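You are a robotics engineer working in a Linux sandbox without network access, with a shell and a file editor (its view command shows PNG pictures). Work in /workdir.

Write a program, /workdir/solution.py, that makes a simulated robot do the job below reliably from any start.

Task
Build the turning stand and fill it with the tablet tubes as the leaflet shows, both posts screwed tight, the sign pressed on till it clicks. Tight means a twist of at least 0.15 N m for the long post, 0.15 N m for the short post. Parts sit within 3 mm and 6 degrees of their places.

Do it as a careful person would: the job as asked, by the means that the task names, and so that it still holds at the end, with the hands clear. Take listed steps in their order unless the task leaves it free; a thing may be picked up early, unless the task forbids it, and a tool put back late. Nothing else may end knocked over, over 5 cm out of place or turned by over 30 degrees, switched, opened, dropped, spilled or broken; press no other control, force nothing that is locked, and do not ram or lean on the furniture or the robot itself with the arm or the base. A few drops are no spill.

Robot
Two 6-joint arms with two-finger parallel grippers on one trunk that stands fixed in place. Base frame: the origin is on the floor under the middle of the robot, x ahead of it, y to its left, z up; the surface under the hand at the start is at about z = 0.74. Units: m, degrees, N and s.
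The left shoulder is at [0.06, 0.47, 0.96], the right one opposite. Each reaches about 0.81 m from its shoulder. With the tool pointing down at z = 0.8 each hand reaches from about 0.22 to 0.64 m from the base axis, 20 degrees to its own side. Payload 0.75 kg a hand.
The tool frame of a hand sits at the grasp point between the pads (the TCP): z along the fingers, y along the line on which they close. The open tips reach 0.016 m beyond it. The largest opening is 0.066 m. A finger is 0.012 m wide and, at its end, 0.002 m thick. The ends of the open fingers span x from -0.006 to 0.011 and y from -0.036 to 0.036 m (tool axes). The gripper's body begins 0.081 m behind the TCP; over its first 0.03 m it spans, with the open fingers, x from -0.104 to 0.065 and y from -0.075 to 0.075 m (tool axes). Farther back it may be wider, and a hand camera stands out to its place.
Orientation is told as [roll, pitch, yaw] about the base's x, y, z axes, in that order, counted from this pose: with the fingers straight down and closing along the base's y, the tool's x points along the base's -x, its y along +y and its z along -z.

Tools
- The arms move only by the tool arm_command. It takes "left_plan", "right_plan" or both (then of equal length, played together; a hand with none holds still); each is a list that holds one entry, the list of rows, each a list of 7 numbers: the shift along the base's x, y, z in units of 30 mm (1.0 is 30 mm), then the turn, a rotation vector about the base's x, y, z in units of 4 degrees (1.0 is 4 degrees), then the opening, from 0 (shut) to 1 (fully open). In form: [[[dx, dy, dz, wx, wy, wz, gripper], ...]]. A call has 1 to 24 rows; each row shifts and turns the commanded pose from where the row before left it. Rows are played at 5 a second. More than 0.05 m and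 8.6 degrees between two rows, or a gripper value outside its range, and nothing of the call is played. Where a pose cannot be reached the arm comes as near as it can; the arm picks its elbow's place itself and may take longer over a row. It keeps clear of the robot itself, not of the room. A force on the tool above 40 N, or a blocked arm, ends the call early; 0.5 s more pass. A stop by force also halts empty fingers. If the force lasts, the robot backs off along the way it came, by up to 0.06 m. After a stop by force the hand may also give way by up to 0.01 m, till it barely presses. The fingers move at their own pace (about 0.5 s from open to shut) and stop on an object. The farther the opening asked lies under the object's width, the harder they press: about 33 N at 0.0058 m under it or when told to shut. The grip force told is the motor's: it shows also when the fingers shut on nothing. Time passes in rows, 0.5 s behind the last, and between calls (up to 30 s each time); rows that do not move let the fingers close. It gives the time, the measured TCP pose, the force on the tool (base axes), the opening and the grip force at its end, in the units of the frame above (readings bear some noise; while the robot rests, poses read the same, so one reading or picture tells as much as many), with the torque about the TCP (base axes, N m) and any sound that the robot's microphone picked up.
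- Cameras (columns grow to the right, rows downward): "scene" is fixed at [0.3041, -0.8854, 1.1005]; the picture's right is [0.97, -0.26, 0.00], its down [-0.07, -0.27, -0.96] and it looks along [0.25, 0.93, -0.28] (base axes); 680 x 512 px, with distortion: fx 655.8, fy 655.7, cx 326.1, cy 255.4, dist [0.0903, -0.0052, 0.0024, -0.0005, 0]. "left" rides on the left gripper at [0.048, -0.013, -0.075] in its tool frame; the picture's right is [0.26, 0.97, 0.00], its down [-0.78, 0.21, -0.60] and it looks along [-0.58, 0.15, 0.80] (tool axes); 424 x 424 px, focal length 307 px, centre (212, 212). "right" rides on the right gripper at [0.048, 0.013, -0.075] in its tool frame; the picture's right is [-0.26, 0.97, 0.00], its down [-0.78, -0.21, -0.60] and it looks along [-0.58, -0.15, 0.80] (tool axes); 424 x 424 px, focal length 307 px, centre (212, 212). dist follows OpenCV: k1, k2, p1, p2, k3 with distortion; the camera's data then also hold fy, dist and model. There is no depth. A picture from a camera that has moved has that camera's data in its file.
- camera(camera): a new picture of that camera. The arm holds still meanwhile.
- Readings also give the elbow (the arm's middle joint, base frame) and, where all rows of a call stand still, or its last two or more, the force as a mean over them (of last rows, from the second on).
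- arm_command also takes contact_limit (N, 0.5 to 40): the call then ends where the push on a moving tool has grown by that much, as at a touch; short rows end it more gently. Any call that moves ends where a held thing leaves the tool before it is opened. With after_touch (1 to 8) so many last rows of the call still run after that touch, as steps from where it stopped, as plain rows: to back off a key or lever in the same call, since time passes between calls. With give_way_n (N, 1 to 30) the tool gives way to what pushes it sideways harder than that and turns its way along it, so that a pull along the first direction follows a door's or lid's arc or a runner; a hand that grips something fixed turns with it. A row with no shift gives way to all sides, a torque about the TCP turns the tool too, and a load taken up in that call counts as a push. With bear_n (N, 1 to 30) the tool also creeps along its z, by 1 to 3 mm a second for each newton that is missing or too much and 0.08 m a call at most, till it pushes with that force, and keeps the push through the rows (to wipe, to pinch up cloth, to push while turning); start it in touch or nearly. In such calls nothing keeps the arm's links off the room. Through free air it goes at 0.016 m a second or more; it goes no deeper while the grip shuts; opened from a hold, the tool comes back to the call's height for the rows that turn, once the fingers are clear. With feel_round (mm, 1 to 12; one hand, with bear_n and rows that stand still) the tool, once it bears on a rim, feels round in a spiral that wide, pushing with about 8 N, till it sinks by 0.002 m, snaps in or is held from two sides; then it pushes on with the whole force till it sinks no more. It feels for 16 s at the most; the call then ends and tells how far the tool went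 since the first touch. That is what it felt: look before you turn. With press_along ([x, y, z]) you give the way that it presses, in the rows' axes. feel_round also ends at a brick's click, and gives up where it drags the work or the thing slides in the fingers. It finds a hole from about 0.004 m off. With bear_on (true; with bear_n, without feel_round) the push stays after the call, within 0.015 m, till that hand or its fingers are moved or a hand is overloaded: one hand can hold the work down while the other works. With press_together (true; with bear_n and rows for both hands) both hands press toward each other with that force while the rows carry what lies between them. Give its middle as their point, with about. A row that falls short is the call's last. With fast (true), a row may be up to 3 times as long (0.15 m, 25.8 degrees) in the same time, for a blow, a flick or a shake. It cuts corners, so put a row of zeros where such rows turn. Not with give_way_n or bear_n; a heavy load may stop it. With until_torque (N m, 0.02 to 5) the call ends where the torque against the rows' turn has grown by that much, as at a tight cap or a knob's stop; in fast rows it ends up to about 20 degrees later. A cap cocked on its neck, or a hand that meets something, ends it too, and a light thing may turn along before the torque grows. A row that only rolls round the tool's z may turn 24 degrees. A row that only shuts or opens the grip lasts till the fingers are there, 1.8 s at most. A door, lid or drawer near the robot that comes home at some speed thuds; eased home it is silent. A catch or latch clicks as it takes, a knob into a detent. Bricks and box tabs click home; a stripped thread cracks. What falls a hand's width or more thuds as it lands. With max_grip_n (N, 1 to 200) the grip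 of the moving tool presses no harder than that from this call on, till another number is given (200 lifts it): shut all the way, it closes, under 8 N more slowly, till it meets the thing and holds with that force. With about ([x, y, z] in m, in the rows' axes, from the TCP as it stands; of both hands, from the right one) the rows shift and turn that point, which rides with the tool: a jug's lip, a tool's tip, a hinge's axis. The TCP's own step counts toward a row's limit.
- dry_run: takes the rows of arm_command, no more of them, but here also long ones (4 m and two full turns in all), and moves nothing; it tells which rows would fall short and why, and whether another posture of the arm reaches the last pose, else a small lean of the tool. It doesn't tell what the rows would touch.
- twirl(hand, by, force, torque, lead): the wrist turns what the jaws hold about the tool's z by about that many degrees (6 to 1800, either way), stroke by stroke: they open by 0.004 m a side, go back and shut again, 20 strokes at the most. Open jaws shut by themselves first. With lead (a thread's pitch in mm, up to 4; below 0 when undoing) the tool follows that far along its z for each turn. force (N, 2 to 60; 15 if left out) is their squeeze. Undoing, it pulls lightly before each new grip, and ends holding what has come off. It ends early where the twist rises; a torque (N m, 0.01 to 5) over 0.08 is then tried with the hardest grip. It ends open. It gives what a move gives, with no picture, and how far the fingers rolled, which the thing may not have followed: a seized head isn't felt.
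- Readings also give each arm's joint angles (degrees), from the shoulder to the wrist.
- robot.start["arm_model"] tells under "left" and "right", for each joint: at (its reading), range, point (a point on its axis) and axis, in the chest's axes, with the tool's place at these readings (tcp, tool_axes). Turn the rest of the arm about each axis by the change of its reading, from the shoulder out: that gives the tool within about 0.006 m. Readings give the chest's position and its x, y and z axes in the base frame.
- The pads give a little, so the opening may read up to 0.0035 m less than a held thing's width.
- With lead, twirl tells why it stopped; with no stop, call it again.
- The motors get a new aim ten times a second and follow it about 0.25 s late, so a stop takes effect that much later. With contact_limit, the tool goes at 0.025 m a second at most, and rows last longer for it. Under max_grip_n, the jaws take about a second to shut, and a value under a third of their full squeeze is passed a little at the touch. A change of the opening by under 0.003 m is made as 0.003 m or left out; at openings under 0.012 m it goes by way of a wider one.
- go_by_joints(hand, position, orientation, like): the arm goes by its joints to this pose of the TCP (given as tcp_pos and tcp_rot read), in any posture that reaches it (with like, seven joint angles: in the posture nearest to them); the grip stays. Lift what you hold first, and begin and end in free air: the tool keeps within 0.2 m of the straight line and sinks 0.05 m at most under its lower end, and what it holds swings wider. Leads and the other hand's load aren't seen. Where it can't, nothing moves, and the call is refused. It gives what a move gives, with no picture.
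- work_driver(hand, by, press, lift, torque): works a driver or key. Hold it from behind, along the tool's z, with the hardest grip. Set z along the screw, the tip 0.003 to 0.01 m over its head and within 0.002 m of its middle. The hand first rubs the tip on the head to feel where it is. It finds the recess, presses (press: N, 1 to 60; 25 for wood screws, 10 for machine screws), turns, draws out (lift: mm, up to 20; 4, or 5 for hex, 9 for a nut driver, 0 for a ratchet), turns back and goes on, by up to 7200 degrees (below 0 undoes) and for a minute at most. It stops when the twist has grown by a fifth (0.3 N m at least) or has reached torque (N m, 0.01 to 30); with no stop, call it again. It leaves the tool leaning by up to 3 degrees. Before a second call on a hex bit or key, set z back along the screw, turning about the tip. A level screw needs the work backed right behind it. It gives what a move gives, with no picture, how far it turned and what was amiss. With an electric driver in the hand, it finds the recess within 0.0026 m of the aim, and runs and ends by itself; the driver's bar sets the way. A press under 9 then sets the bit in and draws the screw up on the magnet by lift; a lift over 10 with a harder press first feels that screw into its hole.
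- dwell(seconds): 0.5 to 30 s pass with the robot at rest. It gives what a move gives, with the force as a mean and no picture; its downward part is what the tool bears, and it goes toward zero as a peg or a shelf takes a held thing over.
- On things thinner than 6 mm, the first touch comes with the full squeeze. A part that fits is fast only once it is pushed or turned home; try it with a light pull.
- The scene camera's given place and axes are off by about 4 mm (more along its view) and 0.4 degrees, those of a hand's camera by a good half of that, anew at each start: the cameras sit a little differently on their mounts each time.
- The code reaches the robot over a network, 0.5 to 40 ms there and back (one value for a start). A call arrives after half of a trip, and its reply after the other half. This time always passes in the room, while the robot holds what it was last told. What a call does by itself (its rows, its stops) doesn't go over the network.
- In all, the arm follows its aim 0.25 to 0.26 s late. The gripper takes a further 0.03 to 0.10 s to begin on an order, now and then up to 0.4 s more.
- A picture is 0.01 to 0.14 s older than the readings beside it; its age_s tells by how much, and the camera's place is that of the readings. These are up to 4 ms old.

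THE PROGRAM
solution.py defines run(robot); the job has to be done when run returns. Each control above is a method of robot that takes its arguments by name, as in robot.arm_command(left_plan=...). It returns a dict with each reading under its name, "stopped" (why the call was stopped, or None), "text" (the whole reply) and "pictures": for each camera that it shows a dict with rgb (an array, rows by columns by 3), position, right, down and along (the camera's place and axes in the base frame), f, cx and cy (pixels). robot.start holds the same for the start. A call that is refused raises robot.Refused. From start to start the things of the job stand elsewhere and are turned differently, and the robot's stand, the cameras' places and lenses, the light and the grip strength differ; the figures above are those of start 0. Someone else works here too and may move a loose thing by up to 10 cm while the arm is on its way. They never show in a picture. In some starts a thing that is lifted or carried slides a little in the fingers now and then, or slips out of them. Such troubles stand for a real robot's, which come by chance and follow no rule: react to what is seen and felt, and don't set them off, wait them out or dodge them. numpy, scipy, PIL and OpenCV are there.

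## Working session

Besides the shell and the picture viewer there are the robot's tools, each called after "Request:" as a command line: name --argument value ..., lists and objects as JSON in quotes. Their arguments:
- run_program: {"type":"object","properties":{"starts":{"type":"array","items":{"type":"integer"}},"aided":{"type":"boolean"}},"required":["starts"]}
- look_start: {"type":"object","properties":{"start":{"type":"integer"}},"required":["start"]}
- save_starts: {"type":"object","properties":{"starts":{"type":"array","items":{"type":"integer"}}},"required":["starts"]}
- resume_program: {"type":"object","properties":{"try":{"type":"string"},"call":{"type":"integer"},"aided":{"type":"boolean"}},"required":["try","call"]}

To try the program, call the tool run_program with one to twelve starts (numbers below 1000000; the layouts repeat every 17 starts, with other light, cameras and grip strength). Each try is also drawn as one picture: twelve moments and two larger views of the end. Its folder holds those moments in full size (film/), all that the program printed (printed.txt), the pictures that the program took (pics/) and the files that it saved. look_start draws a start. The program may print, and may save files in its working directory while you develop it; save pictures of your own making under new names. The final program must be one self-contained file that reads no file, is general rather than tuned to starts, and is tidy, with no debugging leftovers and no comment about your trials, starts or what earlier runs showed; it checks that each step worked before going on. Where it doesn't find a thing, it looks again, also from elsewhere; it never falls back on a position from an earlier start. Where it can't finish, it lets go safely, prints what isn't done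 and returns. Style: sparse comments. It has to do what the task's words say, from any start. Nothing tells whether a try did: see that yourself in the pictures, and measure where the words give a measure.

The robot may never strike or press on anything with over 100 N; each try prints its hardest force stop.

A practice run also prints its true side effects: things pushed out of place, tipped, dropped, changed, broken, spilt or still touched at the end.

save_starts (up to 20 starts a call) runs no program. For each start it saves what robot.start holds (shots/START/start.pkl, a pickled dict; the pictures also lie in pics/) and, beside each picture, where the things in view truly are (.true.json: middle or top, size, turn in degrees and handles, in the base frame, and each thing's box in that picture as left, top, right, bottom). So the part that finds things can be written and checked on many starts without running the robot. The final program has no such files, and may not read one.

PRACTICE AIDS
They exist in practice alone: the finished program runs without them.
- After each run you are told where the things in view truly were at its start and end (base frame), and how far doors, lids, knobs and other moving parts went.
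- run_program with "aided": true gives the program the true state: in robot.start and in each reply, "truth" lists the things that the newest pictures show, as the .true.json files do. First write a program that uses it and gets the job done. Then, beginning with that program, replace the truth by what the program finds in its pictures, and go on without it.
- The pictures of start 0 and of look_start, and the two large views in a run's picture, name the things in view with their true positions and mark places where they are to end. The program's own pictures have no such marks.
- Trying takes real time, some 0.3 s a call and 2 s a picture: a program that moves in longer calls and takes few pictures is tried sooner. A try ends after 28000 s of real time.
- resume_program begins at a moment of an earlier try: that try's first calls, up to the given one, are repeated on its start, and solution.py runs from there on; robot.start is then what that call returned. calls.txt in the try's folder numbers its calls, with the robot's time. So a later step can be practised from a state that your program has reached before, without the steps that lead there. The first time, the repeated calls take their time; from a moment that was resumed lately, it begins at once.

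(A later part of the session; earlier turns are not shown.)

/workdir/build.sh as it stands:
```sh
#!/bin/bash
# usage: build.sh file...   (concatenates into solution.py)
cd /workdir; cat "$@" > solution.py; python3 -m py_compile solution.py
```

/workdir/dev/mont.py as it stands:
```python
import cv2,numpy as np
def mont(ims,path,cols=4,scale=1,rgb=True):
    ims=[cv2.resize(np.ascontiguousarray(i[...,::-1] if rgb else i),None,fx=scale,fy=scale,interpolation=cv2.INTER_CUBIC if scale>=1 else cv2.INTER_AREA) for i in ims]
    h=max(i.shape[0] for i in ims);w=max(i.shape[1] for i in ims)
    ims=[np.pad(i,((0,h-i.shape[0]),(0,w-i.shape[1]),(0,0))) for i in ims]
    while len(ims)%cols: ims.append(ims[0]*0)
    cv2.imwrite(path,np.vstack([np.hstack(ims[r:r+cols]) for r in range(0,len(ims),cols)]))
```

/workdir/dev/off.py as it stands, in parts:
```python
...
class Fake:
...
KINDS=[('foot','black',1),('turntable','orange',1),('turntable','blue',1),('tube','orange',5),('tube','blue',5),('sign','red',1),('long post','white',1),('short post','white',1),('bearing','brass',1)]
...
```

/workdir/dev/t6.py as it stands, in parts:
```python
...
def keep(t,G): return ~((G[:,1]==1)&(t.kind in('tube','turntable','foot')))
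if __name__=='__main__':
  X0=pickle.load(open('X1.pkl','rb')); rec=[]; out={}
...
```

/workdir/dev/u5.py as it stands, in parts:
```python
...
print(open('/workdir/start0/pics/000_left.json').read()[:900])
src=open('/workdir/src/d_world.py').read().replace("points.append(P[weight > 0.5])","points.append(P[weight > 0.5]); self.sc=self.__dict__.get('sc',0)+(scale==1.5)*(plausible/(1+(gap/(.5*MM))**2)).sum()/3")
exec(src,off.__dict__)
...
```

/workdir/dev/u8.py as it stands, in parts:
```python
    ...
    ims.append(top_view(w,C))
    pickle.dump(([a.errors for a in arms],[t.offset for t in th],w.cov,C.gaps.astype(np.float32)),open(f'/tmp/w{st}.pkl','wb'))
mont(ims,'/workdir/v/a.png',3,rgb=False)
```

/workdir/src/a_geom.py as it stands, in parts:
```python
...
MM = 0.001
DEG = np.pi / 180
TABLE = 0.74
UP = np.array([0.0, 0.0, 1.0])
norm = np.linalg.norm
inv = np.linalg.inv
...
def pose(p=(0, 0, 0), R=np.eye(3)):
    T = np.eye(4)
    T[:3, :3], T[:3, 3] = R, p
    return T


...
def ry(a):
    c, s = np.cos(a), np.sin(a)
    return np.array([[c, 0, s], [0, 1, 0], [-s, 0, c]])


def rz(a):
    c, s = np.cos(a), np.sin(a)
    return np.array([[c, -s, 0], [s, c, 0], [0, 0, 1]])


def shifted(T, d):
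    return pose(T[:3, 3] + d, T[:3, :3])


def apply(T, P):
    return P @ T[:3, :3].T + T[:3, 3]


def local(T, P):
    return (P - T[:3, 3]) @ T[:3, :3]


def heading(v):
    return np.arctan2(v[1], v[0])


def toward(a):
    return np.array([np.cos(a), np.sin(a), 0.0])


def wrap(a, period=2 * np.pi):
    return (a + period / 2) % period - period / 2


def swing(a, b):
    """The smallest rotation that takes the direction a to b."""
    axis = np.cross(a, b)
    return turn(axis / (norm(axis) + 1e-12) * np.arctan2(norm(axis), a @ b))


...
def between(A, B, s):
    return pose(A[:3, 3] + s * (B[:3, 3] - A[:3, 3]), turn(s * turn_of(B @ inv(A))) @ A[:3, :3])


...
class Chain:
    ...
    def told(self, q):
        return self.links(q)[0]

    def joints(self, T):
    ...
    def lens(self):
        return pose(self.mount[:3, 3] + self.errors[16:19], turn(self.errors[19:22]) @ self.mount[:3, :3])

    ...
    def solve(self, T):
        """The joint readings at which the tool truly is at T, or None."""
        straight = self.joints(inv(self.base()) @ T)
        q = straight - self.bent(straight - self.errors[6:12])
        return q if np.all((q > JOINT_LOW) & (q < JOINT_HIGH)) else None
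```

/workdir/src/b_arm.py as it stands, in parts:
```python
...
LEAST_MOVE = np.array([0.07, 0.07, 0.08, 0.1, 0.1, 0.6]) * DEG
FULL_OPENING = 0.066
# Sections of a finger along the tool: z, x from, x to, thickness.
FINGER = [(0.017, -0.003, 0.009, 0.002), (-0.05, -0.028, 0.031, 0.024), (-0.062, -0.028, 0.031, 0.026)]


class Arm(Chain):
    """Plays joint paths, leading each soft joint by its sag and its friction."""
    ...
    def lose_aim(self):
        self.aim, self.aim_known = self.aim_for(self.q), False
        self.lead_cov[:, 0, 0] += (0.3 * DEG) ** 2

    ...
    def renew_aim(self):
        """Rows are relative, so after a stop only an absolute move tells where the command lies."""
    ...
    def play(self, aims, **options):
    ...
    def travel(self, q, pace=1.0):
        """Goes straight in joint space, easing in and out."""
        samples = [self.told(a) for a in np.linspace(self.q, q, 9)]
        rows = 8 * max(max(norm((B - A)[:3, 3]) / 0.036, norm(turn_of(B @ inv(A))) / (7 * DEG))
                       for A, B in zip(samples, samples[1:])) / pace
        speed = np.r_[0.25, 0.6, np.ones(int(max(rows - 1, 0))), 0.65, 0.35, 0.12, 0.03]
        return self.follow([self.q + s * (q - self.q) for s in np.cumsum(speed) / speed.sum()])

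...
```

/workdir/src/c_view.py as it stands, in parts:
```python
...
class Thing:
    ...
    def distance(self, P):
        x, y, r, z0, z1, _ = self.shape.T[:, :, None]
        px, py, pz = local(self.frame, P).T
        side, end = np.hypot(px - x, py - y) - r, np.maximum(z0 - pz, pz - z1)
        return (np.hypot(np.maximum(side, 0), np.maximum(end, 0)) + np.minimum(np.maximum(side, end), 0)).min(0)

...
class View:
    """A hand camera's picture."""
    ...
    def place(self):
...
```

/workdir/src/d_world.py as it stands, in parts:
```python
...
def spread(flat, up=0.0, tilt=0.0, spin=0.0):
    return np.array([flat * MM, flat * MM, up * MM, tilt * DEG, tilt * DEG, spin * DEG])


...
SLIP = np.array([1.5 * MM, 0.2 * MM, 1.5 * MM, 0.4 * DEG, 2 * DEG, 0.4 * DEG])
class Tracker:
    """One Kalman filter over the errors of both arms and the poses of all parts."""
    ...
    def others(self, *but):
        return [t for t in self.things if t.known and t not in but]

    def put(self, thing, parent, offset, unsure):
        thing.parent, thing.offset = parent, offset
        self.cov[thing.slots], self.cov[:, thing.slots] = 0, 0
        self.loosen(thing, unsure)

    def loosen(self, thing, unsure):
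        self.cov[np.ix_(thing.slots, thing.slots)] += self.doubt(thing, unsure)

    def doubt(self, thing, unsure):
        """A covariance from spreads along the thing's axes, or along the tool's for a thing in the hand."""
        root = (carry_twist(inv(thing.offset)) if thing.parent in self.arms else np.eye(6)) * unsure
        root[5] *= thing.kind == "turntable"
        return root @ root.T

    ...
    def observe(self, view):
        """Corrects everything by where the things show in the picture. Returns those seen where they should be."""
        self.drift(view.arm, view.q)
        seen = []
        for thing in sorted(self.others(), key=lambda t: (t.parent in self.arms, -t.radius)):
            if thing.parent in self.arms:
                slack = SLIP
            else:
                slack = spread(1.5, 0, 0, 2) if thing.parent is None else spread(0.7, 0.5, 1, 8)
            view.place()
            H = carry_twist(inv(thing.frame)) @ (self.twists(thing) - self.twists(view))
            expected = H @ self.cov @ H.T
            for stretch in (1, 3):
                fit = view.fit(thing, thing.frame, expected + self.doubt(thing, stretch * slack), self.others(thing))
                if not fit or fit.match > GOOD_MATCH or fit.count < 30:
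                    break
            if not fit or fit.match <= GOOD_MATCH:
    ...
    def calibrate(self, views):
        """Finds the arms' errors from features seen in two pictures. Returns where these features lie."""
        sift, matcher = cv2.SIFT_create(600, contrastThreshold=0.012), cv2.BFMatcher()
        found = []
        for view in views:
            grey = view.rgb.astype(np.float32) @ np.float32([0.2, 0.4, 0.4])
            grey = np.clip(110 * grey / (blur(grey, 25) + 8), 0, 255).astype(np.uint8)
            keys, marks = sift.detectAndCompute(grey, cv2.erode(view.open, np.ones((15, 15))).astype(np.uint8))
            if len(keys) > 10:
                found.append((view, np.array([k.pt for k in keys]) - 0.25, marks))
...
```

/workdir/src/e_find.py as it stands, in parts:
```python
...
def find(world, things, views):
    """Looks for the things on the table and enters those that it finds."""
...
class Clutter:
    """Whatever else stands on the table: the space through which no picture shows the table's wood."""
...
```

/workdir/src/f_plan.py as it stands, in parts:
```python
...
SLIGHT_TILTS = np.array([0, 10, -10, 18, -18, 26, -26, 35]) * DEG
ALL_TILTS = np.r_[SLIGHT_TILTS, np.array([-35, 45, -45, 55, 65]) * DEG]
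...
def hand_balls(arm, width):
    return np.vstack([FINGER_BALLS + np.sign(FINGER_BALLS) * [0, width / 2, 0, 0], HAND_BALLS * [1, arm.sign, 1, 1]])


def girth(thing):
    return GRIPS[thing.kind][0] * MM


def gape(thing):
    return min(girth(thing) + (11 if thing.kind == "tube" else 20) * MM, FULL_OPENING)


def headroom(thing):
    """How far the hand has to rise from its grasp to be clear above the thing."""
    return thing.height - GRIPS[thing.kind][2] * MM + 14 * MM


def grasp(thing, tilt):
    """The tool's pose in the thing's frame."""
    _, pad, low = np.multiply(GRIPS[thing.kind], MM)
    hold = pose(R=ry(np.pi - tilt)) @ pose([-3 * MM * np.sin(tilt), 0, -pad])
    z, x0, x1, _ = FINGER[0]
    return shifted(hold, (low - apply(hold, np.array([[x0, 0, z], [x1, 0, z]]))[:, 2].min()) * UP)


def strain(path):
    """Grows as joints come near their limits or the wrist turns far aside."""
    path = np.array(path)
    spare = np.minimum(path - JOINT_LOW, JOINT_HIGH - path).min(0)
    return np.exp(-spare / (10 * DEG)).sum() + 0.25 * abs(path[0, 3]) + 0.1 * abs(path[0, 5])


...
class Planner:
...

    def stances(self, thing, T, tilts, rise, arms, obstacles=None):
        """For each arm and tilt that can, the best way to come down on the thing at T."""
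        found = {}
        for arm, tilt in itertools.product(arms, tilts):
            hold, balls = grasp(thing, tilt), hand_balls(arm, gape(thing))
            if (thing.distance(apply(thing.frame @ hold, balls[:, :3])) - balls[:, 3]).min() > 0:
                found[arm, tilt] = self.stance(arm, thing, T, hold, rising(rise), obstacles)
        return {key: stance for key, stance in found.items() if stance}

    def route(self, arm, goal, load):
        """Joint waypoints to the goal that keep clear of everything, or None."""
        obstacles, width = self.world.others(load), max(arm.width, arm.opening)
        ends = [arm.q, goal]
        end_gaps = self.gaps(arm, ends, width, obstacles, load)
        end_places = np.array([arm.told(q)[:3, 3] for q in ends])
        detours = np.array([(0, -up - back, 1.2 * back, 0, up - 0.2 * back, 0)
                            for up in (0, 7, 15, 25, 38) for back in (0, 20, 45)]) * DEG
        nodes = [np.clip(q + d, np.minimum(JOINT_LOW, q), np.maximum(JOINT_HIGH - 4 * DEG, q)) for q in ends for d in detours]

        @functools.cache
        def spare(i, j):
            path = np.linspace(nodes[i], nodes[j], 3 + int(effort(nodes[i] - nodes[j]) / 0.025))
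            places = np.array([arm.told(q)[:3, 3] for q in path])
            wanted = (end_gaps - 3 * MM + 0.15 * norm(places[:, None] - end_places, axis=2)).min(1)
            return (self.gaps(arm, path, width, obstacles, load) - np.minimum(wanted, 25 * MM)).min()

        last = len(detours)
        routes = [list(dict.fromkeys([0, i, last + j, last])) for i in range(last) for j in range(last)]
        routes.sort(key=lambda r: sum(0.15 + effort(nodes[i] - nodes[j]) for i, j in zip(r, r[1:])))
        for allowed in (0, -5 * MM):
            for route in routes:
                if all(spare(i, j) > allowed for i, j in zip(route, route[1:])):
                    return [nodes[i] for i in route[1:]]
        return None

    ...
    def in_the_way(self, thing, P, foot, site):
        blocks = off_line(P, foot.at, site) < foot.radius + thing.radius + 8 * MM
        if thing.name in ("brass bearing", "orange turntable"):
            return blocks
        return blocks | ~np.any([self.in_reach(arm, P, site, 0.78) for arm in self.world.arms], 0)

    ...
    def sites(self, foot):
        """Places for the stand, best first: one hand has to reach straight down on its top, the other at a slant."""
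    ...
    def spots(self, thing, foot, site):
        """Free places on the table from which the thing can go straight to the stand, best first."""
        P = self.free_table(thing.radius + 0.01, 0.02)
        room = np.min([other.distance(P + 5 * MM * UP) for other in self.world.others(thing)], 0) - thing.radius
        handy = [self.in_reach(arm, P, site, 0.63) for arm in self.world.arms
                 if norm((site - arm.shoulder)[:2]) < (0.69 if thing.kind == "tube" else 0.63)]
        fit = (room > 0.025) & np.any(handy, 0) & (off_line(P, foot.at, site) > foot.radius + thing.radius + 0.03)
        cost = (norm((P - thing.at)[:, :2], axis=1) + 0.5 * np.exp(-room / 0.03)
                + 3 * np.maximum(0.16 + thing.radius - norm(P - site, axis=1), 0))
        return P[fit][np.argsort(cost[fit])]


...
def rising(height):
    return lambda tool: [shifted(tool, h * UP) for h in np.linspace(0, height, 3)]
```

```bash
cd /workdir && cat > src/g_hands.py <<'E'


# ---------------------------------------------------------------- looking, taking and putting

PARK = np.array([0, -25, 110, 0, 85, 0]) * DEG
# Lookouts of the left hand, mirrored for the right: its x and y, the x and y that it looks at, its roll.
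LOOKOUTS = [(0.30, 0.12, 0.42, -0.03, 15), (0.44, 0.14, 0.56, 0.00, -70), (0.52, 0.17, 0.54, 0.10, -145),
            (0.57, 0.30, 0.58, 0.26, -120), (0.56, 0.48, 0.56, 0.42, -80), (0.30, 0.44, 0.42, 0.46, 0),
            (0.42, 0.34, 0.56, 0.46, 60), (0.44, 0.26, 0.40, 0.28, 130), (0.32, 0.30, 0.48, 0.20, 0)]


class Setback(Exception):
    """Something did not work this time."""


class Seat(collections.namedtuple("Seat", "parent offset depth")):
    """Where a thing's bottom belongs, on a part or on the table, and how far it slides down into that place."""

    @property
    def frame(self):
        return pose(self.offset) if self.parent is None else self.parent.frame @ pose(self.offset)

    def rise(self, thing):
        return max(self.depth + 18 * MM, headroom(thing))


def looking_at(arm, at, target, roll):
    T = pose(at, rz(heading(at - arm.shoulder)) @ ry(np.pi) @ rz(roll))
    for _ in range(4):
        eye = T @ arm.lens()
        T = pose(at, swing(eye[:3, 2], target - eye[:3, 3]) @ T[:3, :3])
    return arm.solve(T)


def lookouts(arm, height):
    found = (looking_at(arm, np.array([x, y * arm.sign, TABLE + height]), np.array([tx, ty * arm.sign, TABLE]), roll * DEG * arm.sign)
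             for x, y, tx, ty, roll in LOOKOUTS)
    return [q for q in found if q is not None]


class Hands:
    def __init__(self, robot, things):
        self.robot = robot
        self.arms = [Arm(robot, side) for side in ("left", "right")]
        self.world = Tracker(self.arms, things)
        self.planner = None
        self.busy = None

    def picture(self, arm):
        return View(arm, self.robot.camera(camera=arm.side)["pictures"][arm.side]["rgb"])

    def look(self, arm, *needed):
        view = self.picture(arm)
        self.world.observe(view)
        for thing in needed:
            if thing.missed:
                raise Setback(f"the {thing.name} is not where it was")
        return view

    def survey(self):
        views = []
        for arm in self.arms:
            views.append(self.picture(arm))
            arm.renew_aim()
            arm.travel(PARK)
        for height in (0.31, 0.27, 0.34):
            for arm in self.arms:
                for q in lookouts(arm, height):
                    arm.travel(q)
                    views.append(self.picture(arm))
                arm.travel(PARK)
            if not self.world.others():
                self.world.calibrate(views)
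            find(self.world, [t for t in self.world.things if not t.known], views)
            for view in views:
                self.world.observe(view)
            for view in views:
                view.place()
            if all(t.known for t in self.world.things):
                break
        if not self.world.others():
            raise Setback("no part is to be seen")
        self.planner = Planner(self.world, Clutter(views, self.world.others()))

    def load_of(self, arm):
        return next((t for t in self.world.others() if t.parent is arm), None)

    def check(self, arm, moved=True):
        load = self.load_of(arm)
        if load and arm.width < girth(load) - 7 * MM:
            self.world.lose(load)
            raise Setback(f"the {load.name} slipped out")
        if not moved:
            raise Setback(f"the {arm.side} arm was stopped: {arm.reply['stopped'] or 'out of reach'}")

    def go(self, arm, q):
        if self.busy not in (None, arm):
            self.go(self.busy, PARK)
        self.busy = arm
        route = self.planner.route(arm, q, self.load_of(arm))
        if route is None:
            raise Setback(f"the {arm.side} arm has no free way")
        if not arm.aim_known:
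            arm.renew_aim()
        for waypoint in route:
            self.check(arm, arm.travel(waypoint))

    def line(self, arm, T, step=8 * MM, **options):
        self.check(arm, arm.line(T, step, **options))

    def farthest(self, arm, T, way):
        """The farthest pose along the way from T that the arm can take freely."""
        path = list(itertools.takewhile(lambda q: q is not None, (arm.solve(shifted(T, s * way)) for s in np.linspace(0, 1, 9))))
        if not path:
            return T
        load = self.load_of(arm)
        gaps = self.planner.gaps(arm, path, max(arm.width, arm.opening), self.world.others(load))
        free = np.logical_and.accumulate(gaps > min(gaps[0] - 3 * MM, 6 * MM)).sum()
        return shifted(T, (free - 1) / 8 * way)

    def come_over(self, arm, T):
        """Goes to where the camera has T before it."""
        q = arm.solve(self.farthest(arm, T, -0.06 * T[:3, 2]))
        if q is None:
            raise Setback(f"the {arm.side} arm does not reach")
        self.go(arm, q)

    def align(self, arm, target, tolerance, needed, point=np.zeros(3)):
        """Looks and corrects until a point on the tool is where the target pose has it."""
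        def error():
            return norm((apply(arm.frame, point) - apply(target(), point)) * [1, 1, 0.4])

        for _ in range(4):
            self.look(arm, *needed)
            if error() < 1.3 * tolerance:
                return
            for _ in range(6):
                q = arm.solve(target())
                self.check(arm, q is not None and arm.follow([q]))
                if error() < tolerance:
                    break
        if error() > 3 * tolerance:
            raise Setback(f"the {arm.side} hand does not settle")

    def reach_round(self, thing, arm, hold):
        """Brings the open fingers round the thing."""
        arm.opening = gape(thing)
        above = headroom(thing) * UP
        self.come_over(arm, shifted(thing.frame @ hold, above))
        for lift in (above, 0):
            self.look(arm, thing)
            self.line(arm, shifted(thing.frame @ hold, lift))
        self.align(arm, lambda: thing.frame @ hold, 0.9 * MM, [thing])

    def take(self, thing, arm, hold):
        self.reach_round(thing, arm, hold)
        arm.grip(0)
        if not -5 * MM < arm.width - girth(thing) < 3 * MM:
            arm.grip(gape(thing))
            raise Setback(f"the fingers missed the {thing.name}")
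        offset = inv(arm.frame) @ thing.frame
        pinch = apply(offset, hold[2, 3] * UP)
        squared = pose(pinch * [1, 0, 1], swing(offset[:3, 2], offset[:3, 2] * [1, 0, 1])) @ pose(-pinch)
        self.world.put(thing, arm, squared @ offset, SLIP + spread(0.3))

    def let_go(self, arm, seat):
        thing = self.load_of(arm)
        arm.follow([arm.q], learn=False)
        spin = rz(heading((inv(seat.frame) @ thing.frame)[:3, 0]))
        arm.grip(gape(thing))
        if seat.parent is None:
            self.world.put(thing, None, pose([*thing.at[:2], TABLE], spin), spread(2.5, 0, 0, 3))
        else:
            self.world.put(thing, seat.parent, pose(seat.offset, spin), spread(0.8 if thing.kind == "tube" else 0.3, 0.3, 0.3, 4))
        self.withdraw(arm, headroom(thing))

    def withdraw(self, arm, rise):
        self.line(arm, self.farthest(arm, arm.frame, rise * UP))
        self.line(arm, self.farthest(arm, arm.frame, -0.06 * arm.frame[:3, 2]), 15 * MM)
        self.look(arm)

    def carry(self, thing, stance, seat):
        arm = stance.arm
        self.take(thing, arm, stance.hold)
        self.line(arm, self.farthest(arm, arm.frame, 0.11 * UP), 12 * MM)
        self.look(arm)
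        self.put(arm, seat)

    def put(self, arm, seat):
        thing = self.load_of(arm)
        stance = self.planner.stance(arm, thing, seat.frame, inv(thing.offset), rising(seat.rise(thing)))
        if not stance:
            raise Setback(f"the {thing.name} cannot be put in place as it is held")
        spin = stance.hold @ thing.offset

        def over(height):
            return seat.frame @ pose(height * UP) @ spin @ inv(thing.offset)

        def height():
            return local(seat.frame, thing.at)[2]

        self.come_over(arm, over(seat.depth + 18 * MM))
        self.look(arm)
        for attempt in range(4):
            self.line(arm, over(seat.depth + 4 * MM))
            if seat.parent is None:
                self.look(arm)
                self.line(arm, over(-1.5 * MM), 3 * MM, learn=False)
                return self.let_go(arm, seat)
            self.align(arm, lambda: over(seat.depth + 4 * MM), 0.55 * MM, [seat.parent], thing.offset[:3, 3])
            proud = (5 if "post" in thing.kind else 1 if thing.kind == "sign" else 0) * MM
            for stop in [h for h in (seat.depth - 7 * MM, seat.depth - 20 * MM) if h > proud + 4 * MM] + [proud - 1.5 * MM]:
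                self.line(arm, over(stop), 4 * MM, learn=False)
                if height() > max(stop, proud) + 3.5 * MM and attempt > 0:
                    self.check(arm, arm.feel_in() or True)
                if height() > max(stop, proud) + 3.5 * MM:
                    break
            self.world.jolt(seat.parent)
            self.look(arm)
            if height() < proud + 3 * MM:
                self.seat_home(arm, thing)
                return self.let_go(arm, seat)
            self.line(arm, shifted(arm.frame, (seat.depth + 8 * MM - height()) * UP), learn=False)
            if not arm.aim_known:
                arm.renew_aim()
            self.world.jolt(seat.parent)
            self.look(arm)
        raise Setback(f"the {thing.name} does not go in")

    def seat_home(self, arm, thing):
        pass
E
cat > src/h_job.py <<'E'


# ---------------------------------------------------------------- the job

class Job(Hands):
    def __init__(self, robot):
        self.foot, bearing, sign = Thing("foot", "black"), Thing("bearing", "brass"), Thing("sign", "red")
        lower, upper = Thing("turntable", "orange"), Thing("turntable", "blue")
        long, short = Thing("long post", "white"), Thing("short post", "white")
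        self.tubes = {deck: [Thing("tube", deck.colour) for _ in CUPS] for deck in (lower, upper)}
        super().__init__(robot, [self.foot, lower, upper, *self.tubes[lower], *self.tubes[upper], sign, long, short, bearing])
        self.site = None
        self.steps = [
            ("bring the foot within reach", self.place_foot),
            ("put the bearing on", lambda: self.mount(bearing, self.foot, 18, 59)),
            ("put the orange turntable on", lambda: self.mount(lower, self.foot, 28, 49)),
            ("put the long post on", lambda: self.mount(long, self.foot, 66, 11)),
            ("screw the long post tight", lambda: self.screw(long)),
            ("fill the orange turntable", lambda: self.fill(lower)),
            ("put the blue turntable on", lambda: self.mount(upper, long, 90, 49)),
            ("put the short post on", lambda: self.mount(short, long, 128, 11)),
            ("screw the short post tight", lambda: self.screw(short)),
            ("fill the blue turntable", lambda: self.fill(upper)),
            ("put the sign on", lambda: self.mount(sign, short, 75, 14)),
            ("press the sign till it clicks", lambda: self.press(sign)),
        ]

    def takes(self, thing, tilts, obstacles=None):
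        return self.planner.stances(thing, thing.frame, itertools.product(self.arms, tilts), headroom(thing), obstacles)

    def plans(self, thing, takes, seat):
        puts = self.planner.stances(thing, seat.frame, takes, seat.rise(thing))
        return [(takes[key].cost + puts[key].cost + 0.3 * (key[0] is not self.busy), thing, takes[key], seat) for key in puts]

    def carry_best(self, plans):
        self.carry(*min(plans, key=lambda plan: plan[0])[1:])

    def shift(self, things):
        """Sets one of the things down where it is out of the way and easy to take."""
        for thing in things:
            takes, plans = self.takes(thing, ALL_TILTS), []
            for spot in self.planner.spots(thing, self.foot, self.site)[:40 * bool(takes)]:
                plans += self.plans(thing, takes, Seat(None, spot, 0))
                if len(plans) > 8:
                    break
            if plans:
                return self.carry_best(plans)
        raise Setback(f"the {things[0].name} cannot be taken")

    def place_foot(self):
        foot, planner = self.foot, self.planner

        def drag(site, obstacles):
            def sweep(tool):
                there = shifted(tool, site - foot.at)
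                return rising(headroom(foot))(tool) + [between(tool, there, s) for s in (0.25, 0.5, 0.75)] + rising(headroom(foot))(there)
            found = (planner.stance(arm, foot, foot.frame, grasp(foot, tilt), sweep, obstacles)
                     for arm in self.arms for tilt in ALL_TILTS if fits_hand(arm, foot, grasp(foot, tilt)))
            return min(filter(None, found), key=lambda stance: stance.cost, default=None)

        def blockers(site):
            return [t for t in self.world.others(foot) if planner.in_the_way(t, t.at, foot, site)]

        self.site = next((site for site in planner.sites(foot)[:60] if drag(site, self.world.others(foot, *blockers(site)))), None)
        if self.site is None:
            raise Setback("there is no room for the stand")
        while blockers(self.site):
            self.shift(blockers(self.site))
        if norm(self.site - foot.at) > 0.01:
            stance = drag(self.site, None)
            if not stance:
                raise Setback("the foot cannot be slid")
            self.take(foot, stance.arm, stance.hold)
            self.line(stance.arm, shifted(stance.arm.frame, (self.site - foot.at) * [1, 1, 0]), 6 * MM, learn=False)
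            self.let_go(stance.arm, Seat(None, self.site, 0))
        self.site = foot.at
        if min(norm((foot.at - arm.shoulder)[:2]) for arm in self.arms) > 0.525:
            raise Setback("the foot is still too far")

    def mount(self, thing, parent, height, depth):
        seat = Seat(parent, height * MM * UP, depth * MM)
        for _ in range(3):
            if thing.parent is not parent:
                plans = self.plans(thing, self.takes(thing, SLIGHT_TILTS), seat)
                self.carry_best(plans) if plans else self.shift([thing])
        if thing.parent is not parent:
            raise Setback(f"the {thing.name} cannot be brought to the stand")

    def loaded(self, deck):
        return [tube for tube in self.tubes[deck] if tube.parent is deck]

    def fill(self, deck):
        for _ in range(25):
            loose = [tube for tube in self.tubes[deck] if tube.parent is not deck]
            if not loose:
                return
            cups = [Seat(deck, cup + 3 * MM * UP, 18 * MM) for cup in CUPS
                    if all(norm(tube.offset[:3, 3] - cup) > 0.02 for tube in self.loaded(deck))]
            takes = {tube: self.takes(tube, SLIGHT_TILTS) for tube in loose}
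            loose.sort(key=lambda tube: -len(takes[tube]))
            for tube in loose:
                plans = [plan for cup in cups for plan in self.plans(tube, takes[tube], cup)]
                if plans:
                    self.carry_best(plans)
                    break
            else:
                if not any(self.spin(deck, cups, arm) for arm in self.arms if any(a is arm for a, _ in takes[loose[0]])):
                    self.shift(loose)
        raise Setback("the tubes cannot be brought to the cups")

    def spin(self, deck, cups, loader):
        """Turns the turntable by one of its tubes so that an empty cup comes round to the arm that loads it."""
        facing = heading(loader.shoulder - deck.at)
        needed = min((wrap(facing - heading(cup.frame[:3, 3] - deck.at)) for cup in cups), key=abs)
        obstacles, options = self.world.others(deck, *self.loaded(deck)), []

        def arc(tool, angle, rows):
            return [deck.frame @ pose(R=rz(a)) @ inv(deck.frame) @ tool for a in np.linspace(0, angle, rows)]

        for arm, tube, tilt, most in itertools.product(self.arms, self.loaded(deck), (18, 27, 36, 45), (90, 75, 60, 45, 30)):
            angle = np.clip(needed, -most * DEG, most * DEG)
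            hold = pose(R=rz(heading(local(tube.frame, deck.at)))) @ grasp(tube, tilt * DEG)
            tools = arc(tube.frame @ hold, angle, 5)
            path = [arm.solve(shifted(tool, lift * UP)) for tool in tools for lift in (0, headroom(tube))]
            if abs(angle) > 20 * DEG and all(q is not None for q in path):
                gap = self.planner.gaps(arm, path, gape(tube), obstacles).min()
                if gap > 3 * MM:
                    cost = strain(path) + 3 * np.exp(-gap / (5 * MM)) + 0.5 * (arm is not loader) - 2 * abs(angle)
                    options.append((cost, arm, tube, hold, angle))
        if not options:
            return False
        _, arm, tube, hold, angle = min(options, key=lambda option: option[0])
        self.reach_round(tube, arm, hold)
        arm.grip(girth(tube) + 1 * MM)
        before = heading(apply(arm.frame, inv(hold)[:3, 3]) - deck.at)
        path = [arm.solve(tool) for tool in arc(tube.frame @ hold, angle, 3 + int(abs(angle) / (4 * DEG)))]
        arm.follow([q for q in path if q is not None], learn=False)
        deck.offset = deck.offset @ pose(R=rz(heading(apply(arm.frame, inv(hold)[:3, 3]) - deck.at) - before))
        arm.grip(gape(tube))
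        self.world.jolt(tube)
        self.withdraw(arm, headroom(tube))
        return True

    def nearest_arm(self):
        return min(self.arms, key=lambda arm: norm(arm.shoulder - self.foot.at))

    def screw(self, post):
        arm = self.nearest_arm()

        def hold(roll):
            ahead = pose(R=rz(heading(-local(post.frame, arm.shoulder)))) @ grasp(post, 0)
            q = arm.solve(post.frame @ ahead)
            self.check(arm, q is not None)
            return ahead @ pose(R=rz(roll - q[5]))

        self.reach_round(post, arm, hold(0))
        for _ in range(12):
            if not arm.aim_known:
                arm.renew_aim()
            self.check(arm, arm.roll(-STROKE, 18 * DEG))
            friction = abs(arm.twist)
            start = hold(-STROKE)
            self.align(arm, lambda: post.frame @ start, 0.5 * MM, [post])
            arm.grip(0)
            tight = arm.screw_on(friction)
            arm.grip(gape(post))
            self.world.jolt(post.parent)
            self.world.loosen(post, spread(0.2, 1, 0.3))
            if tight:
                break
        self.look(arm)
        self.withdraw(arm, headroom(post))
        if not tight:
            raise Setback(f"the {post.name} does not get tight")

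    def press(self, sign):
        if any("snap" in arm.heard for arm in self.arms):
            return
        takes = self.takes(sign, SLIGHT_TILTS)
        if not takes:
            raise Setback("the sign is out of reach")
        _, arm, hold = min(takes.values(), key=lambda stance: stance.cost)
        self.reach_round(sign, arm, hold)
        arm.grip(0)
        arm.press_down(lambda: "snap" in arm.heard)
        arm.grip(gape(sign))
        self.world.jolt(sign.parent)
        self.withdraw(arm, headroom(sign))
        if "snap" not in arm.heard:
            raise Setback("the sign did not click")

    def recover(self):
        raise

    def work(self):
        """Returns the steps that are not done."""
        self.survey()
        for i, (_, step) in enumerate(self.steps):
            for attempt in range(6):
                try:
                    if attempt:
                        self.recover()
                    step()
                    break
                except Setback as setback:
                    print("Setback:", setback)
                    return
            else:
                return self.steps[i:]
        self.go(self.busy, PARK)
        return []


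def run(robot):
    Job(robot).work()
E
python3 - <<'E'
s=open('/workdir/src/f_plan.py').read()
a=s.index('    def stances'); b=s.index('    def route')
s=s[:a]+'''    def stances(self, thing, T, ways, rise, obstacles=None):
        """For each of the ways (an arm and a tilt) that works, the best stance from which to come down on the thing at T."""
        found = {(arm, tilt): self.stance(arm, thing, T, grasp(thing, tilt), rising(rise), obstacles)
                 for arm, tilt in ways if fits_hand(arm, thing, grasp(thing, tilt))}
        return {way: stance for way, stance in found.items() if stance}

'''+s[b:]
s=s.replace('''def strain(''','''def fits_hand(arm, thing, hold):
    balls = hand_balls(arm, gape(thing))
    return (thing.distance(apply(thing.frame @ hold, balls[:, :3])) > balls[:, 3]).all()


def strain(''')
s=s.replace('''        cost = (norm((P - thing.at)[:, :2], axis=1) + 0.5''','''        fit &= norm(P - thing.at, axis=1) > 0.05
        cost = (norm((P - thing.at)[:, :2], axis=1) + 0.5''')
open('/workdir/src/f_plan.py','w').write(s)
s=open('/workdir/src/d_world.py').read()
s=s.replace('''    def doubt(self''','''    def lose(self, thing):
        thing.last_seen, thing.parent, thing.offset = thing.at, None, None

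    def jolt(self, thing):
        """Allows for what a touch may have done to a part of the stand and to those under it."""
        self.loosen(thing, spread(1.5) if thing.parent is None else spread(0.6 if thing.kind == "tube" else 0.1, 0, 0.1, 4))
        if thing.parent:
            self.jolt(thing.parent)

    def doubt(self''').replace('''        thing.parent, thing.offset = parent, offset
''','''        thing.parent, thing.offset, thing.missed = parent, offset, 0
''').replace('''                slack = SLIP
''','''                slack = SLIP
                self.loosen(thing, SLIP / 4)
''')
open('/workdir/src/d_world.py','w').write(s)
s=open('/workdir/src/b_arm.py').read()
s=s.replace('''FULL_OPENING = 0.066
''','''FULL_OPENING = 0.066
STROKE = 158 * DEG
TIGHT = 0.26
''')
s+='''
    def feel_in(self):
        """Bears down lightly and feels round until what is held sinks in."""
        self.play([self.aim] * 3, bear_n=6, feel_round=3, press_along=[0, 0, -1])
        self.lose_aim()

    def press_down(self, done):
        """Pushes harder and harder until done, then eases off."""
        for _ in range(16):
            if done() or self.force[2] > 35 or not self.play([self.joints(shifted(self.told(self.aim), -3.5 * MM * UP))]):
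                break
        self.follow([self.q], learn=False)

    def roll(self, to, step, **options):
        """Turns only the last joint."""
        change = (to - self.aim[5]) * np.eye(6)[5]
        return self.play([self.aim + s * change for s in np.linspace(0, 1, 2 + int(norm(change) / step))[1:]], **options)

    def screw_on(self, friction):
        """One stroke of the wrist. Returns whether the twist, less the wrist's own friction, has come to be tight."""
        while self.aim[5] < STROKE - 15 * DEG:
            free = self.roll(min(self.aim[5] + 106 * DEG, STROKE - 10 * DEG), 6 * DEG, until_torque=0.14)
            if not free or self.twist > friction + 0.15:
                for _ in range(12):
                    if self.aim[5] > STROKE or not self.roll(self.aim[5] + 2 * DEG, 2.1 * DEG):
                        return False
                    if self.twist > friction + TIGHT:
                        self.roll(self.aim[5] + 2 * DEG, 2.1 * DEG)
                        if self.twist > friction + TIGHT:
                            return True
        return False
'''
open('/workdir/src/b_arm.py','w').write(s)
E
cat > dev/sim.py <<'E'
# kinematic dry run of the planner on recorded layouts
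import off
from off import *
START=pickle.load(open('/workdir/runs/017_start17/log.pkl','rb'))[0]['r']
EV=[]
def follow(s,path,**k): s.q=path[-1]; return True
Arm.follow=follow; Arm.renew_aim=lambda s:None; Arm.screw_on=lambda s,f:True
def roll(s,to,*a,**k): s.q=np.r_[s.q[:5],to]; return True
Arm.roll=roll
def pd(s,d): s.heard+='snap'
Arm.press_down=pd
def grip(s,o): s.opening=o; s.width=o or girth(J.cur)
Arm.grip=grip
Hands.look=lambda s,*a:None
_rr=Hands.reach_round
def rr(s,t,a,h):
    s.cur=t; a.width=gape(t); who=sys._getframe(1).f_code.co_name
    EV.append('%s%s%d'%({'spin':'~','screw':'@','press':'!'}.get(who,t.kind[:2] if t.kind!='tube' else t.colour[0]),a.side[0].upper(),round(np.arcsin(-h[2,0])/DEG))); _rr(s,t,a,h)
Hands.reach_round=rr
_put=Hands.put
def put(s,a,seat):
    if seat.parent is None: EV[-1]='['+EV[-1]+']'
    _put(s,a,seat)
Hands.put=put
def survey(s):
    E,O,cov,gaps=pickle.load(open(f'/tmp/w{st}.pkl','rb'))
    th=[Thing(k,c) for k,c,n in KINDS for _ in range(n)]
    for a,e in zip(s.arms,E): a.errors=e; a.q=PARK
    for t,o in zip(s.world.things,O): s.world.put(t,None,o,spread(1))
    C=Clutter.__new__(Clutter); C.gaps=gaps; C.front=min(t.at[0]-t.radius for t in s.world.things); s.planner=Planner(s.world,C); s.f0=s.foot.at.copy()
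    if seed:
        rng=np.random.default_rng(seed)
        for t in s.world.things:
            for _ in range(30):
                p=t.at+toward(rng.uniform(0,7))*rng.uniform(0,.1)
                if p[0]-t.radius>C.front and C.distance(p[None]+.012*UP)[0]>t.radius+.03 and min(norm((p-a.shoulder)[:2]) for a in s.arms)<.75 and all(norm(p-o.at)>t.radius+o.radius+.015 for o in s.world.others(t)): t.offset=pose(p); break
Hands.survey=survey
if __name__=='__main__':
  for arg in sys.argv[1:]:
    st,seed=(list(map(int,arg.split('.')))+[0])[:2]
    EV.clear(); t0=time.time(); J=Job(Fake(START)); J.work()
    print(arg,'%.0fs'%(time.time()-t0),'slide %.2f'%norm(J.foot.at-J.f0),np.array([norm((J.foot.at-a.shoulder)[:2]) for a in J.arms]),' '.join(EV))
E
cd dev; (python3 sim.py $(seq 17 25) > /tmp/s1 2>&1 & python3 sim.py $(seq 26 33) > /tmp/s2 2>&1; wait; cat /tmp/s1 /tmp/s2)
```

```text
17 14s slide 0.16 [ 0.50  0.64] foR26 beL0 tuL0 loL10 @L0 oR26 oR-26 oR35 ~R36 oR-26 oR35 tuL10 shL18 @L0 bR18 bR26 ~L18 bR18 bR35 ~L18 bR35 siL18 !L18
18 22s slide 0.08 [ 0.60  0.50] foR0 beL18 tuL10 loL18 @R0 oR-18 oR-26 oR-18 oR18 oR-18 tuL18 shL26 @R0 bR0 bR0 bR10 bR10 bR18 siL26 !R18
19 23s slide 0.24 [ 0.51  0.59] [tuR26] [bR0] foR10 beL0 tuR18 loL18 @L0 oL26 oR-26 oR18 oR18 ~R27 oR26 tuL35 shL35 @L0 bR10 bR-26 bR26 ~R27 bR18 ~R27 bR10 siL10 !L18
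20 19s slide 0.23 [ 0.48  0.63] [oR18] [bR10] foR35 beL-10 tuL0 loL0 @L0 oL26 oL26 oR26 oR26 oR18 tuL10 shL0 @L0 bL26 bR18 bR26 bR26 ~L18 bR26 siL10 !L10
21 13s slide 0.19 [ 0.51  0.65] [tuL0] [oR10] foR35 beL0 tuL0 loL26 @L0 oR26 oR26 oR26 ~R36 oR35 [oR65] ~R36 oR26 tuL35 shL10 @L0 bL18 bR26 bR26 ~L18 bR26 ~L18 bR26 siL10 !L18
22 22s slide 0.09 [ 0.59  0.51] [oL10] foR10 beL-18 tuL10 loL18 @R0 oR26 oR-18 oR-18 oR-18 oL35 tuL18 shL26 @R0 bR18 bR10 bR0 bR10 bR-10 siL26 !R18
23 19s slide 0.07 [ 0.50  0.61] [tuL10] foL10 beL0 tuL18 loL10 @L0 oR-18 oR18 oR18 ~R27 oR26 ~R27 oR26 tuL18 shL10 @L0 bR10 bR18 bR35 bR35 ~R27 bR18 siR35 !L18
24 23s slide 0.05 [ 0.51  0.63] foL10 beL-10 tuL0 loL10 @L0 oR-18 oR-18 oR18 oL35 ~L27 oR18 tuL26 shL10 @L0 bL10 bR18 bR18 ~L18 bR18 bR35 siL10 !L18
Setback: the right arm has no free way
25 20s slide 0.03 [ 0.61  0.51] foR0 beL18 tuL10 loL18 @R0 oR-18 oR26 oR-18 oR18 [oL45] oL26 tuL26 shL26 @R0 bR0 bR10 bR0 bR0
26 20s slide 0.05 [ 0.46  0.65] foL0 beL0 tuL0 loL0 @L0 oL-18 oL26 oR26 oL35 ~R27 oR35 tuL18 shL0 @L0 bL26 bR26 bR35 bR35 ~L18 bR35 siL10 !L10
27 15s slide 0.04 [ 0.50  0.61] foL10 beL-10 tuL0 loL10 @L0 oR26 oR-26 oR26 ~R27 oR26 oR26 tuL18 shL35 @L0 bR18 bR18 bR35 bL26 ~R27 bR35 siL10 !L18
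28 15s slide 0.00 [ 0.49  0.63] beL0 tuL0 loL0 @L0 oL26 oR26 oR26 oL26 ~R27 oR26 tuL10 shL10 @L0 bR18 bR-26 bR35 bL26 ~L18 bR26 siL0 !L10
29 21s slide 0.24 [ 0.48  0.63] [tuL0] [bR10] foR18 beL26 tuL0 loL10 @L0 oL26 oR26 oR18 oR26 ~L27 oR18 tuL18 shL10 @L0 bL10 bR18 bR26 ~L18 bR18 ~R36 bR18 siL10 !L10
30 21s slide 0.10 [ 0.51  0.62] [bR10] foL10 beL0 tuL0 loL0 @L0 oL-18 oR-26 oR26 ~R27 oR18 ~R27 oR26 tuL10 shL35 @L0 bR18 bR26 bR35 ~R45 bR18 ~R36 bR26 siL18 !L18
31 17s slide 0.08 [ 0.51  0.62] [oR10] foL10 beL0 tuL0 loL10 @L0 oL26 oR26 oR18 oL26 oR35 tuL10 shL10 @L0 bR18 bR18 bR35 ~L18 bR18 ~L18 bR26 siL10 !L18
32 22s slide 0.04 [ 0.51  0.62] [bL0] foL10 beL-10 tuL0 loL10 @L0 oL26 oL26 oR26 oR-26 ~R27 oR26 tuL10 shL10 @L0 bR18 bL10 bR26 bL10 bL10 siL10 !L18
33 32s slide 0.12 [ 0.68  0.49] foR18 beL35 tuL35 loL35 @R0 oR-18 oR26 oR-18 oR-18 oR18 tuL35 [shL0] shR18 @R0 bR18 bL35 bR0 bR0 bR-10 [siL10] siR18 !R18
```

```bash
cd /workdir && cat > dev/trace.py <<'E'


import pickle,sys,time,traceback
np.set_printoptions(precision=1,suppress=True,linewidth=200,floatmode='fixed',sign=' ')
_S=dict(t=0,n=0,truth=None,pic=None,depth=0,fits=[])
def say(*a): print('%4.0f #%d'%(_S['t'],_S['n']),' '*_S['depth'],*a,file=open('log.txt','a'))
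class _Spy:
    def __init__(s,r): s.r=r; s.start=r.start; s.Refused=r.Refused; _dump('start',{},r.start)
    def __getattr__(s,k):
        def f(**kw):
            r=getattr(s.r,k)(**kw); _S['n']+=1; _S['t']=r.get('t',_S['t'])
            if k=='camera': _S['truth']=r.get('truth')
            if r.get('stopped') or r.get('heard'): say('   >>',str(r.get('stopped'))[:110],'heard',r.get('heard'))
            _dump(k,kw,r); return r
        return f
def _dump(k,kw,r):
    with open('calls.pkl','ab') as f: pickle.dump((k,kw,{a:b for a,b in r.items() if a!='pictures'}),f)
def _nm(a):
    if isinstance(a,Thing): return a.name+(str(_S['job'].world.things.index(a)) if a.kind=='tube' else '')
    if isinstance(a,Arm): return a.side
    if isinstance(a,Stance): return '%s tilt %.0f cost %.1f'%(a.arm.side,np.arctan2(-a.hold[2,0],-a.hold[2,2])/DEG,a.cost)
    if isinstance(a,Seat): return '->%s %s'%(a.parent and a.parent.name,a.frame[:3,3]/MM)
    return ''
def _wrap(c,k):
    g=getattr(c,k)
    def f(s,*a,**kw):
        _S['job']=s; say(k,*map(_nm,a)); _S['depth']+=1
        try: return g(s,*a,**kw)
        except Setback as e:
            if not getattr(e,'said',0): e.said=1; say('SETBACK',e)
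            raise
        finally: _S['depth']-=1
    setattr(c,k,f)
for _k in 'survey carry take put let_go shift place_foot mount fill spin screw press recover search'.split():
    if hasattr(Job,_k): _wrap(Job,_k)
_fit=View.fit
def _f(s,t,*a):
    r=_fit(s,t,*a)
    if r: _S['fits'].append((t,r.match,r.count))
    return r
View.fit=_f
def _true(t):
    c=[x for x in _S['truth'] or [] if t.kind in x['name'] and (t.colour in x['name'] or t.kind not in('tube','turntable'))]
    m=apply(t.frame,t.height/2*UP)
    if not c: return None
    x=min(c,key=lambda x:norm(m-x['centre'])); return (m-x['centre'])/MM,x['tilt']
_look=Hands.look
def _l(s,arm,*needed):
    _S['fits']=[]; before={t:t.frame for t in s.world.others()}
    try: return _look(s,arm,*needed)
    finally:
        F={t:(m,c) for t,m,c in _S['fits']}; load=s.load_of(arm); out=[]
        for t in dict.fromkeys([*needed,*([load] if load else []),*[t for t in F if F[t][0]<=GOOD_MATCH and F[t][1]>=30]]):
            if not t.known: continue
            e=_true(t); out.append('%s %s d%.1f %s'%(_nm(t),'%.2f/%d'%F[t] if t in F else '-',norm(t.at-before[t][:3,3])/MM,'err%s tilt %s/%.1f'%(*e,np.arccos(min(t.frame[2,2],1))/DEG) if e else ''))
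        say('look',arm.side[0],len(F),'|'.join(out))
        with open('looks.pkl','ab') as f: pickle.dump((_S['n'],arm.side,arm.q,arm.width,arm.errors.copy(),[(t.kind,t.colour,t.frame) for t in s.world.others()]),f)
Hands.look=_l
_line=Arm.line
def _ln(s,T,*a,**k):
    r=_line(s,T,*a,**k)
    if k.get('learn')==False: say('line err',(s.frame-T)[:3,3]/MM,'F',s.force,'w %.1f'%(s.width/MM))
    return r
Arm.line=_ln
_roll=Arm.roll
def _rl(s,*a,**k):
    r=_roll(s,*a,**k); say('roll %.0f tw %.2f'%(s.q[5]/DEG,s.twist),s.force,'w %.1f'%(s.width/MM)); return r
Arm.roll=_rl
_run=run
def run(robot):
    t0=time.process_time(); spy=_Spy(robot)
    try: _run(spy)
    except Exception: say(traceback.format_exc()); raise
    finally: say('END cpu %.0f'%(time.process_time()-t0))
E
sed -i 's/        _, arm, hold = min(takes.values(), key=lambda stance: stance.cost)/        _, arm, hold = min(takes.values(), key=lambda stance: stance.cost + 5 * abs(stance.hold[2, 0]))/' src/h_job.py
./build.sh src/*.py dev/trace.py; wc -l solution.py
```

```text
1497 solution.py
```

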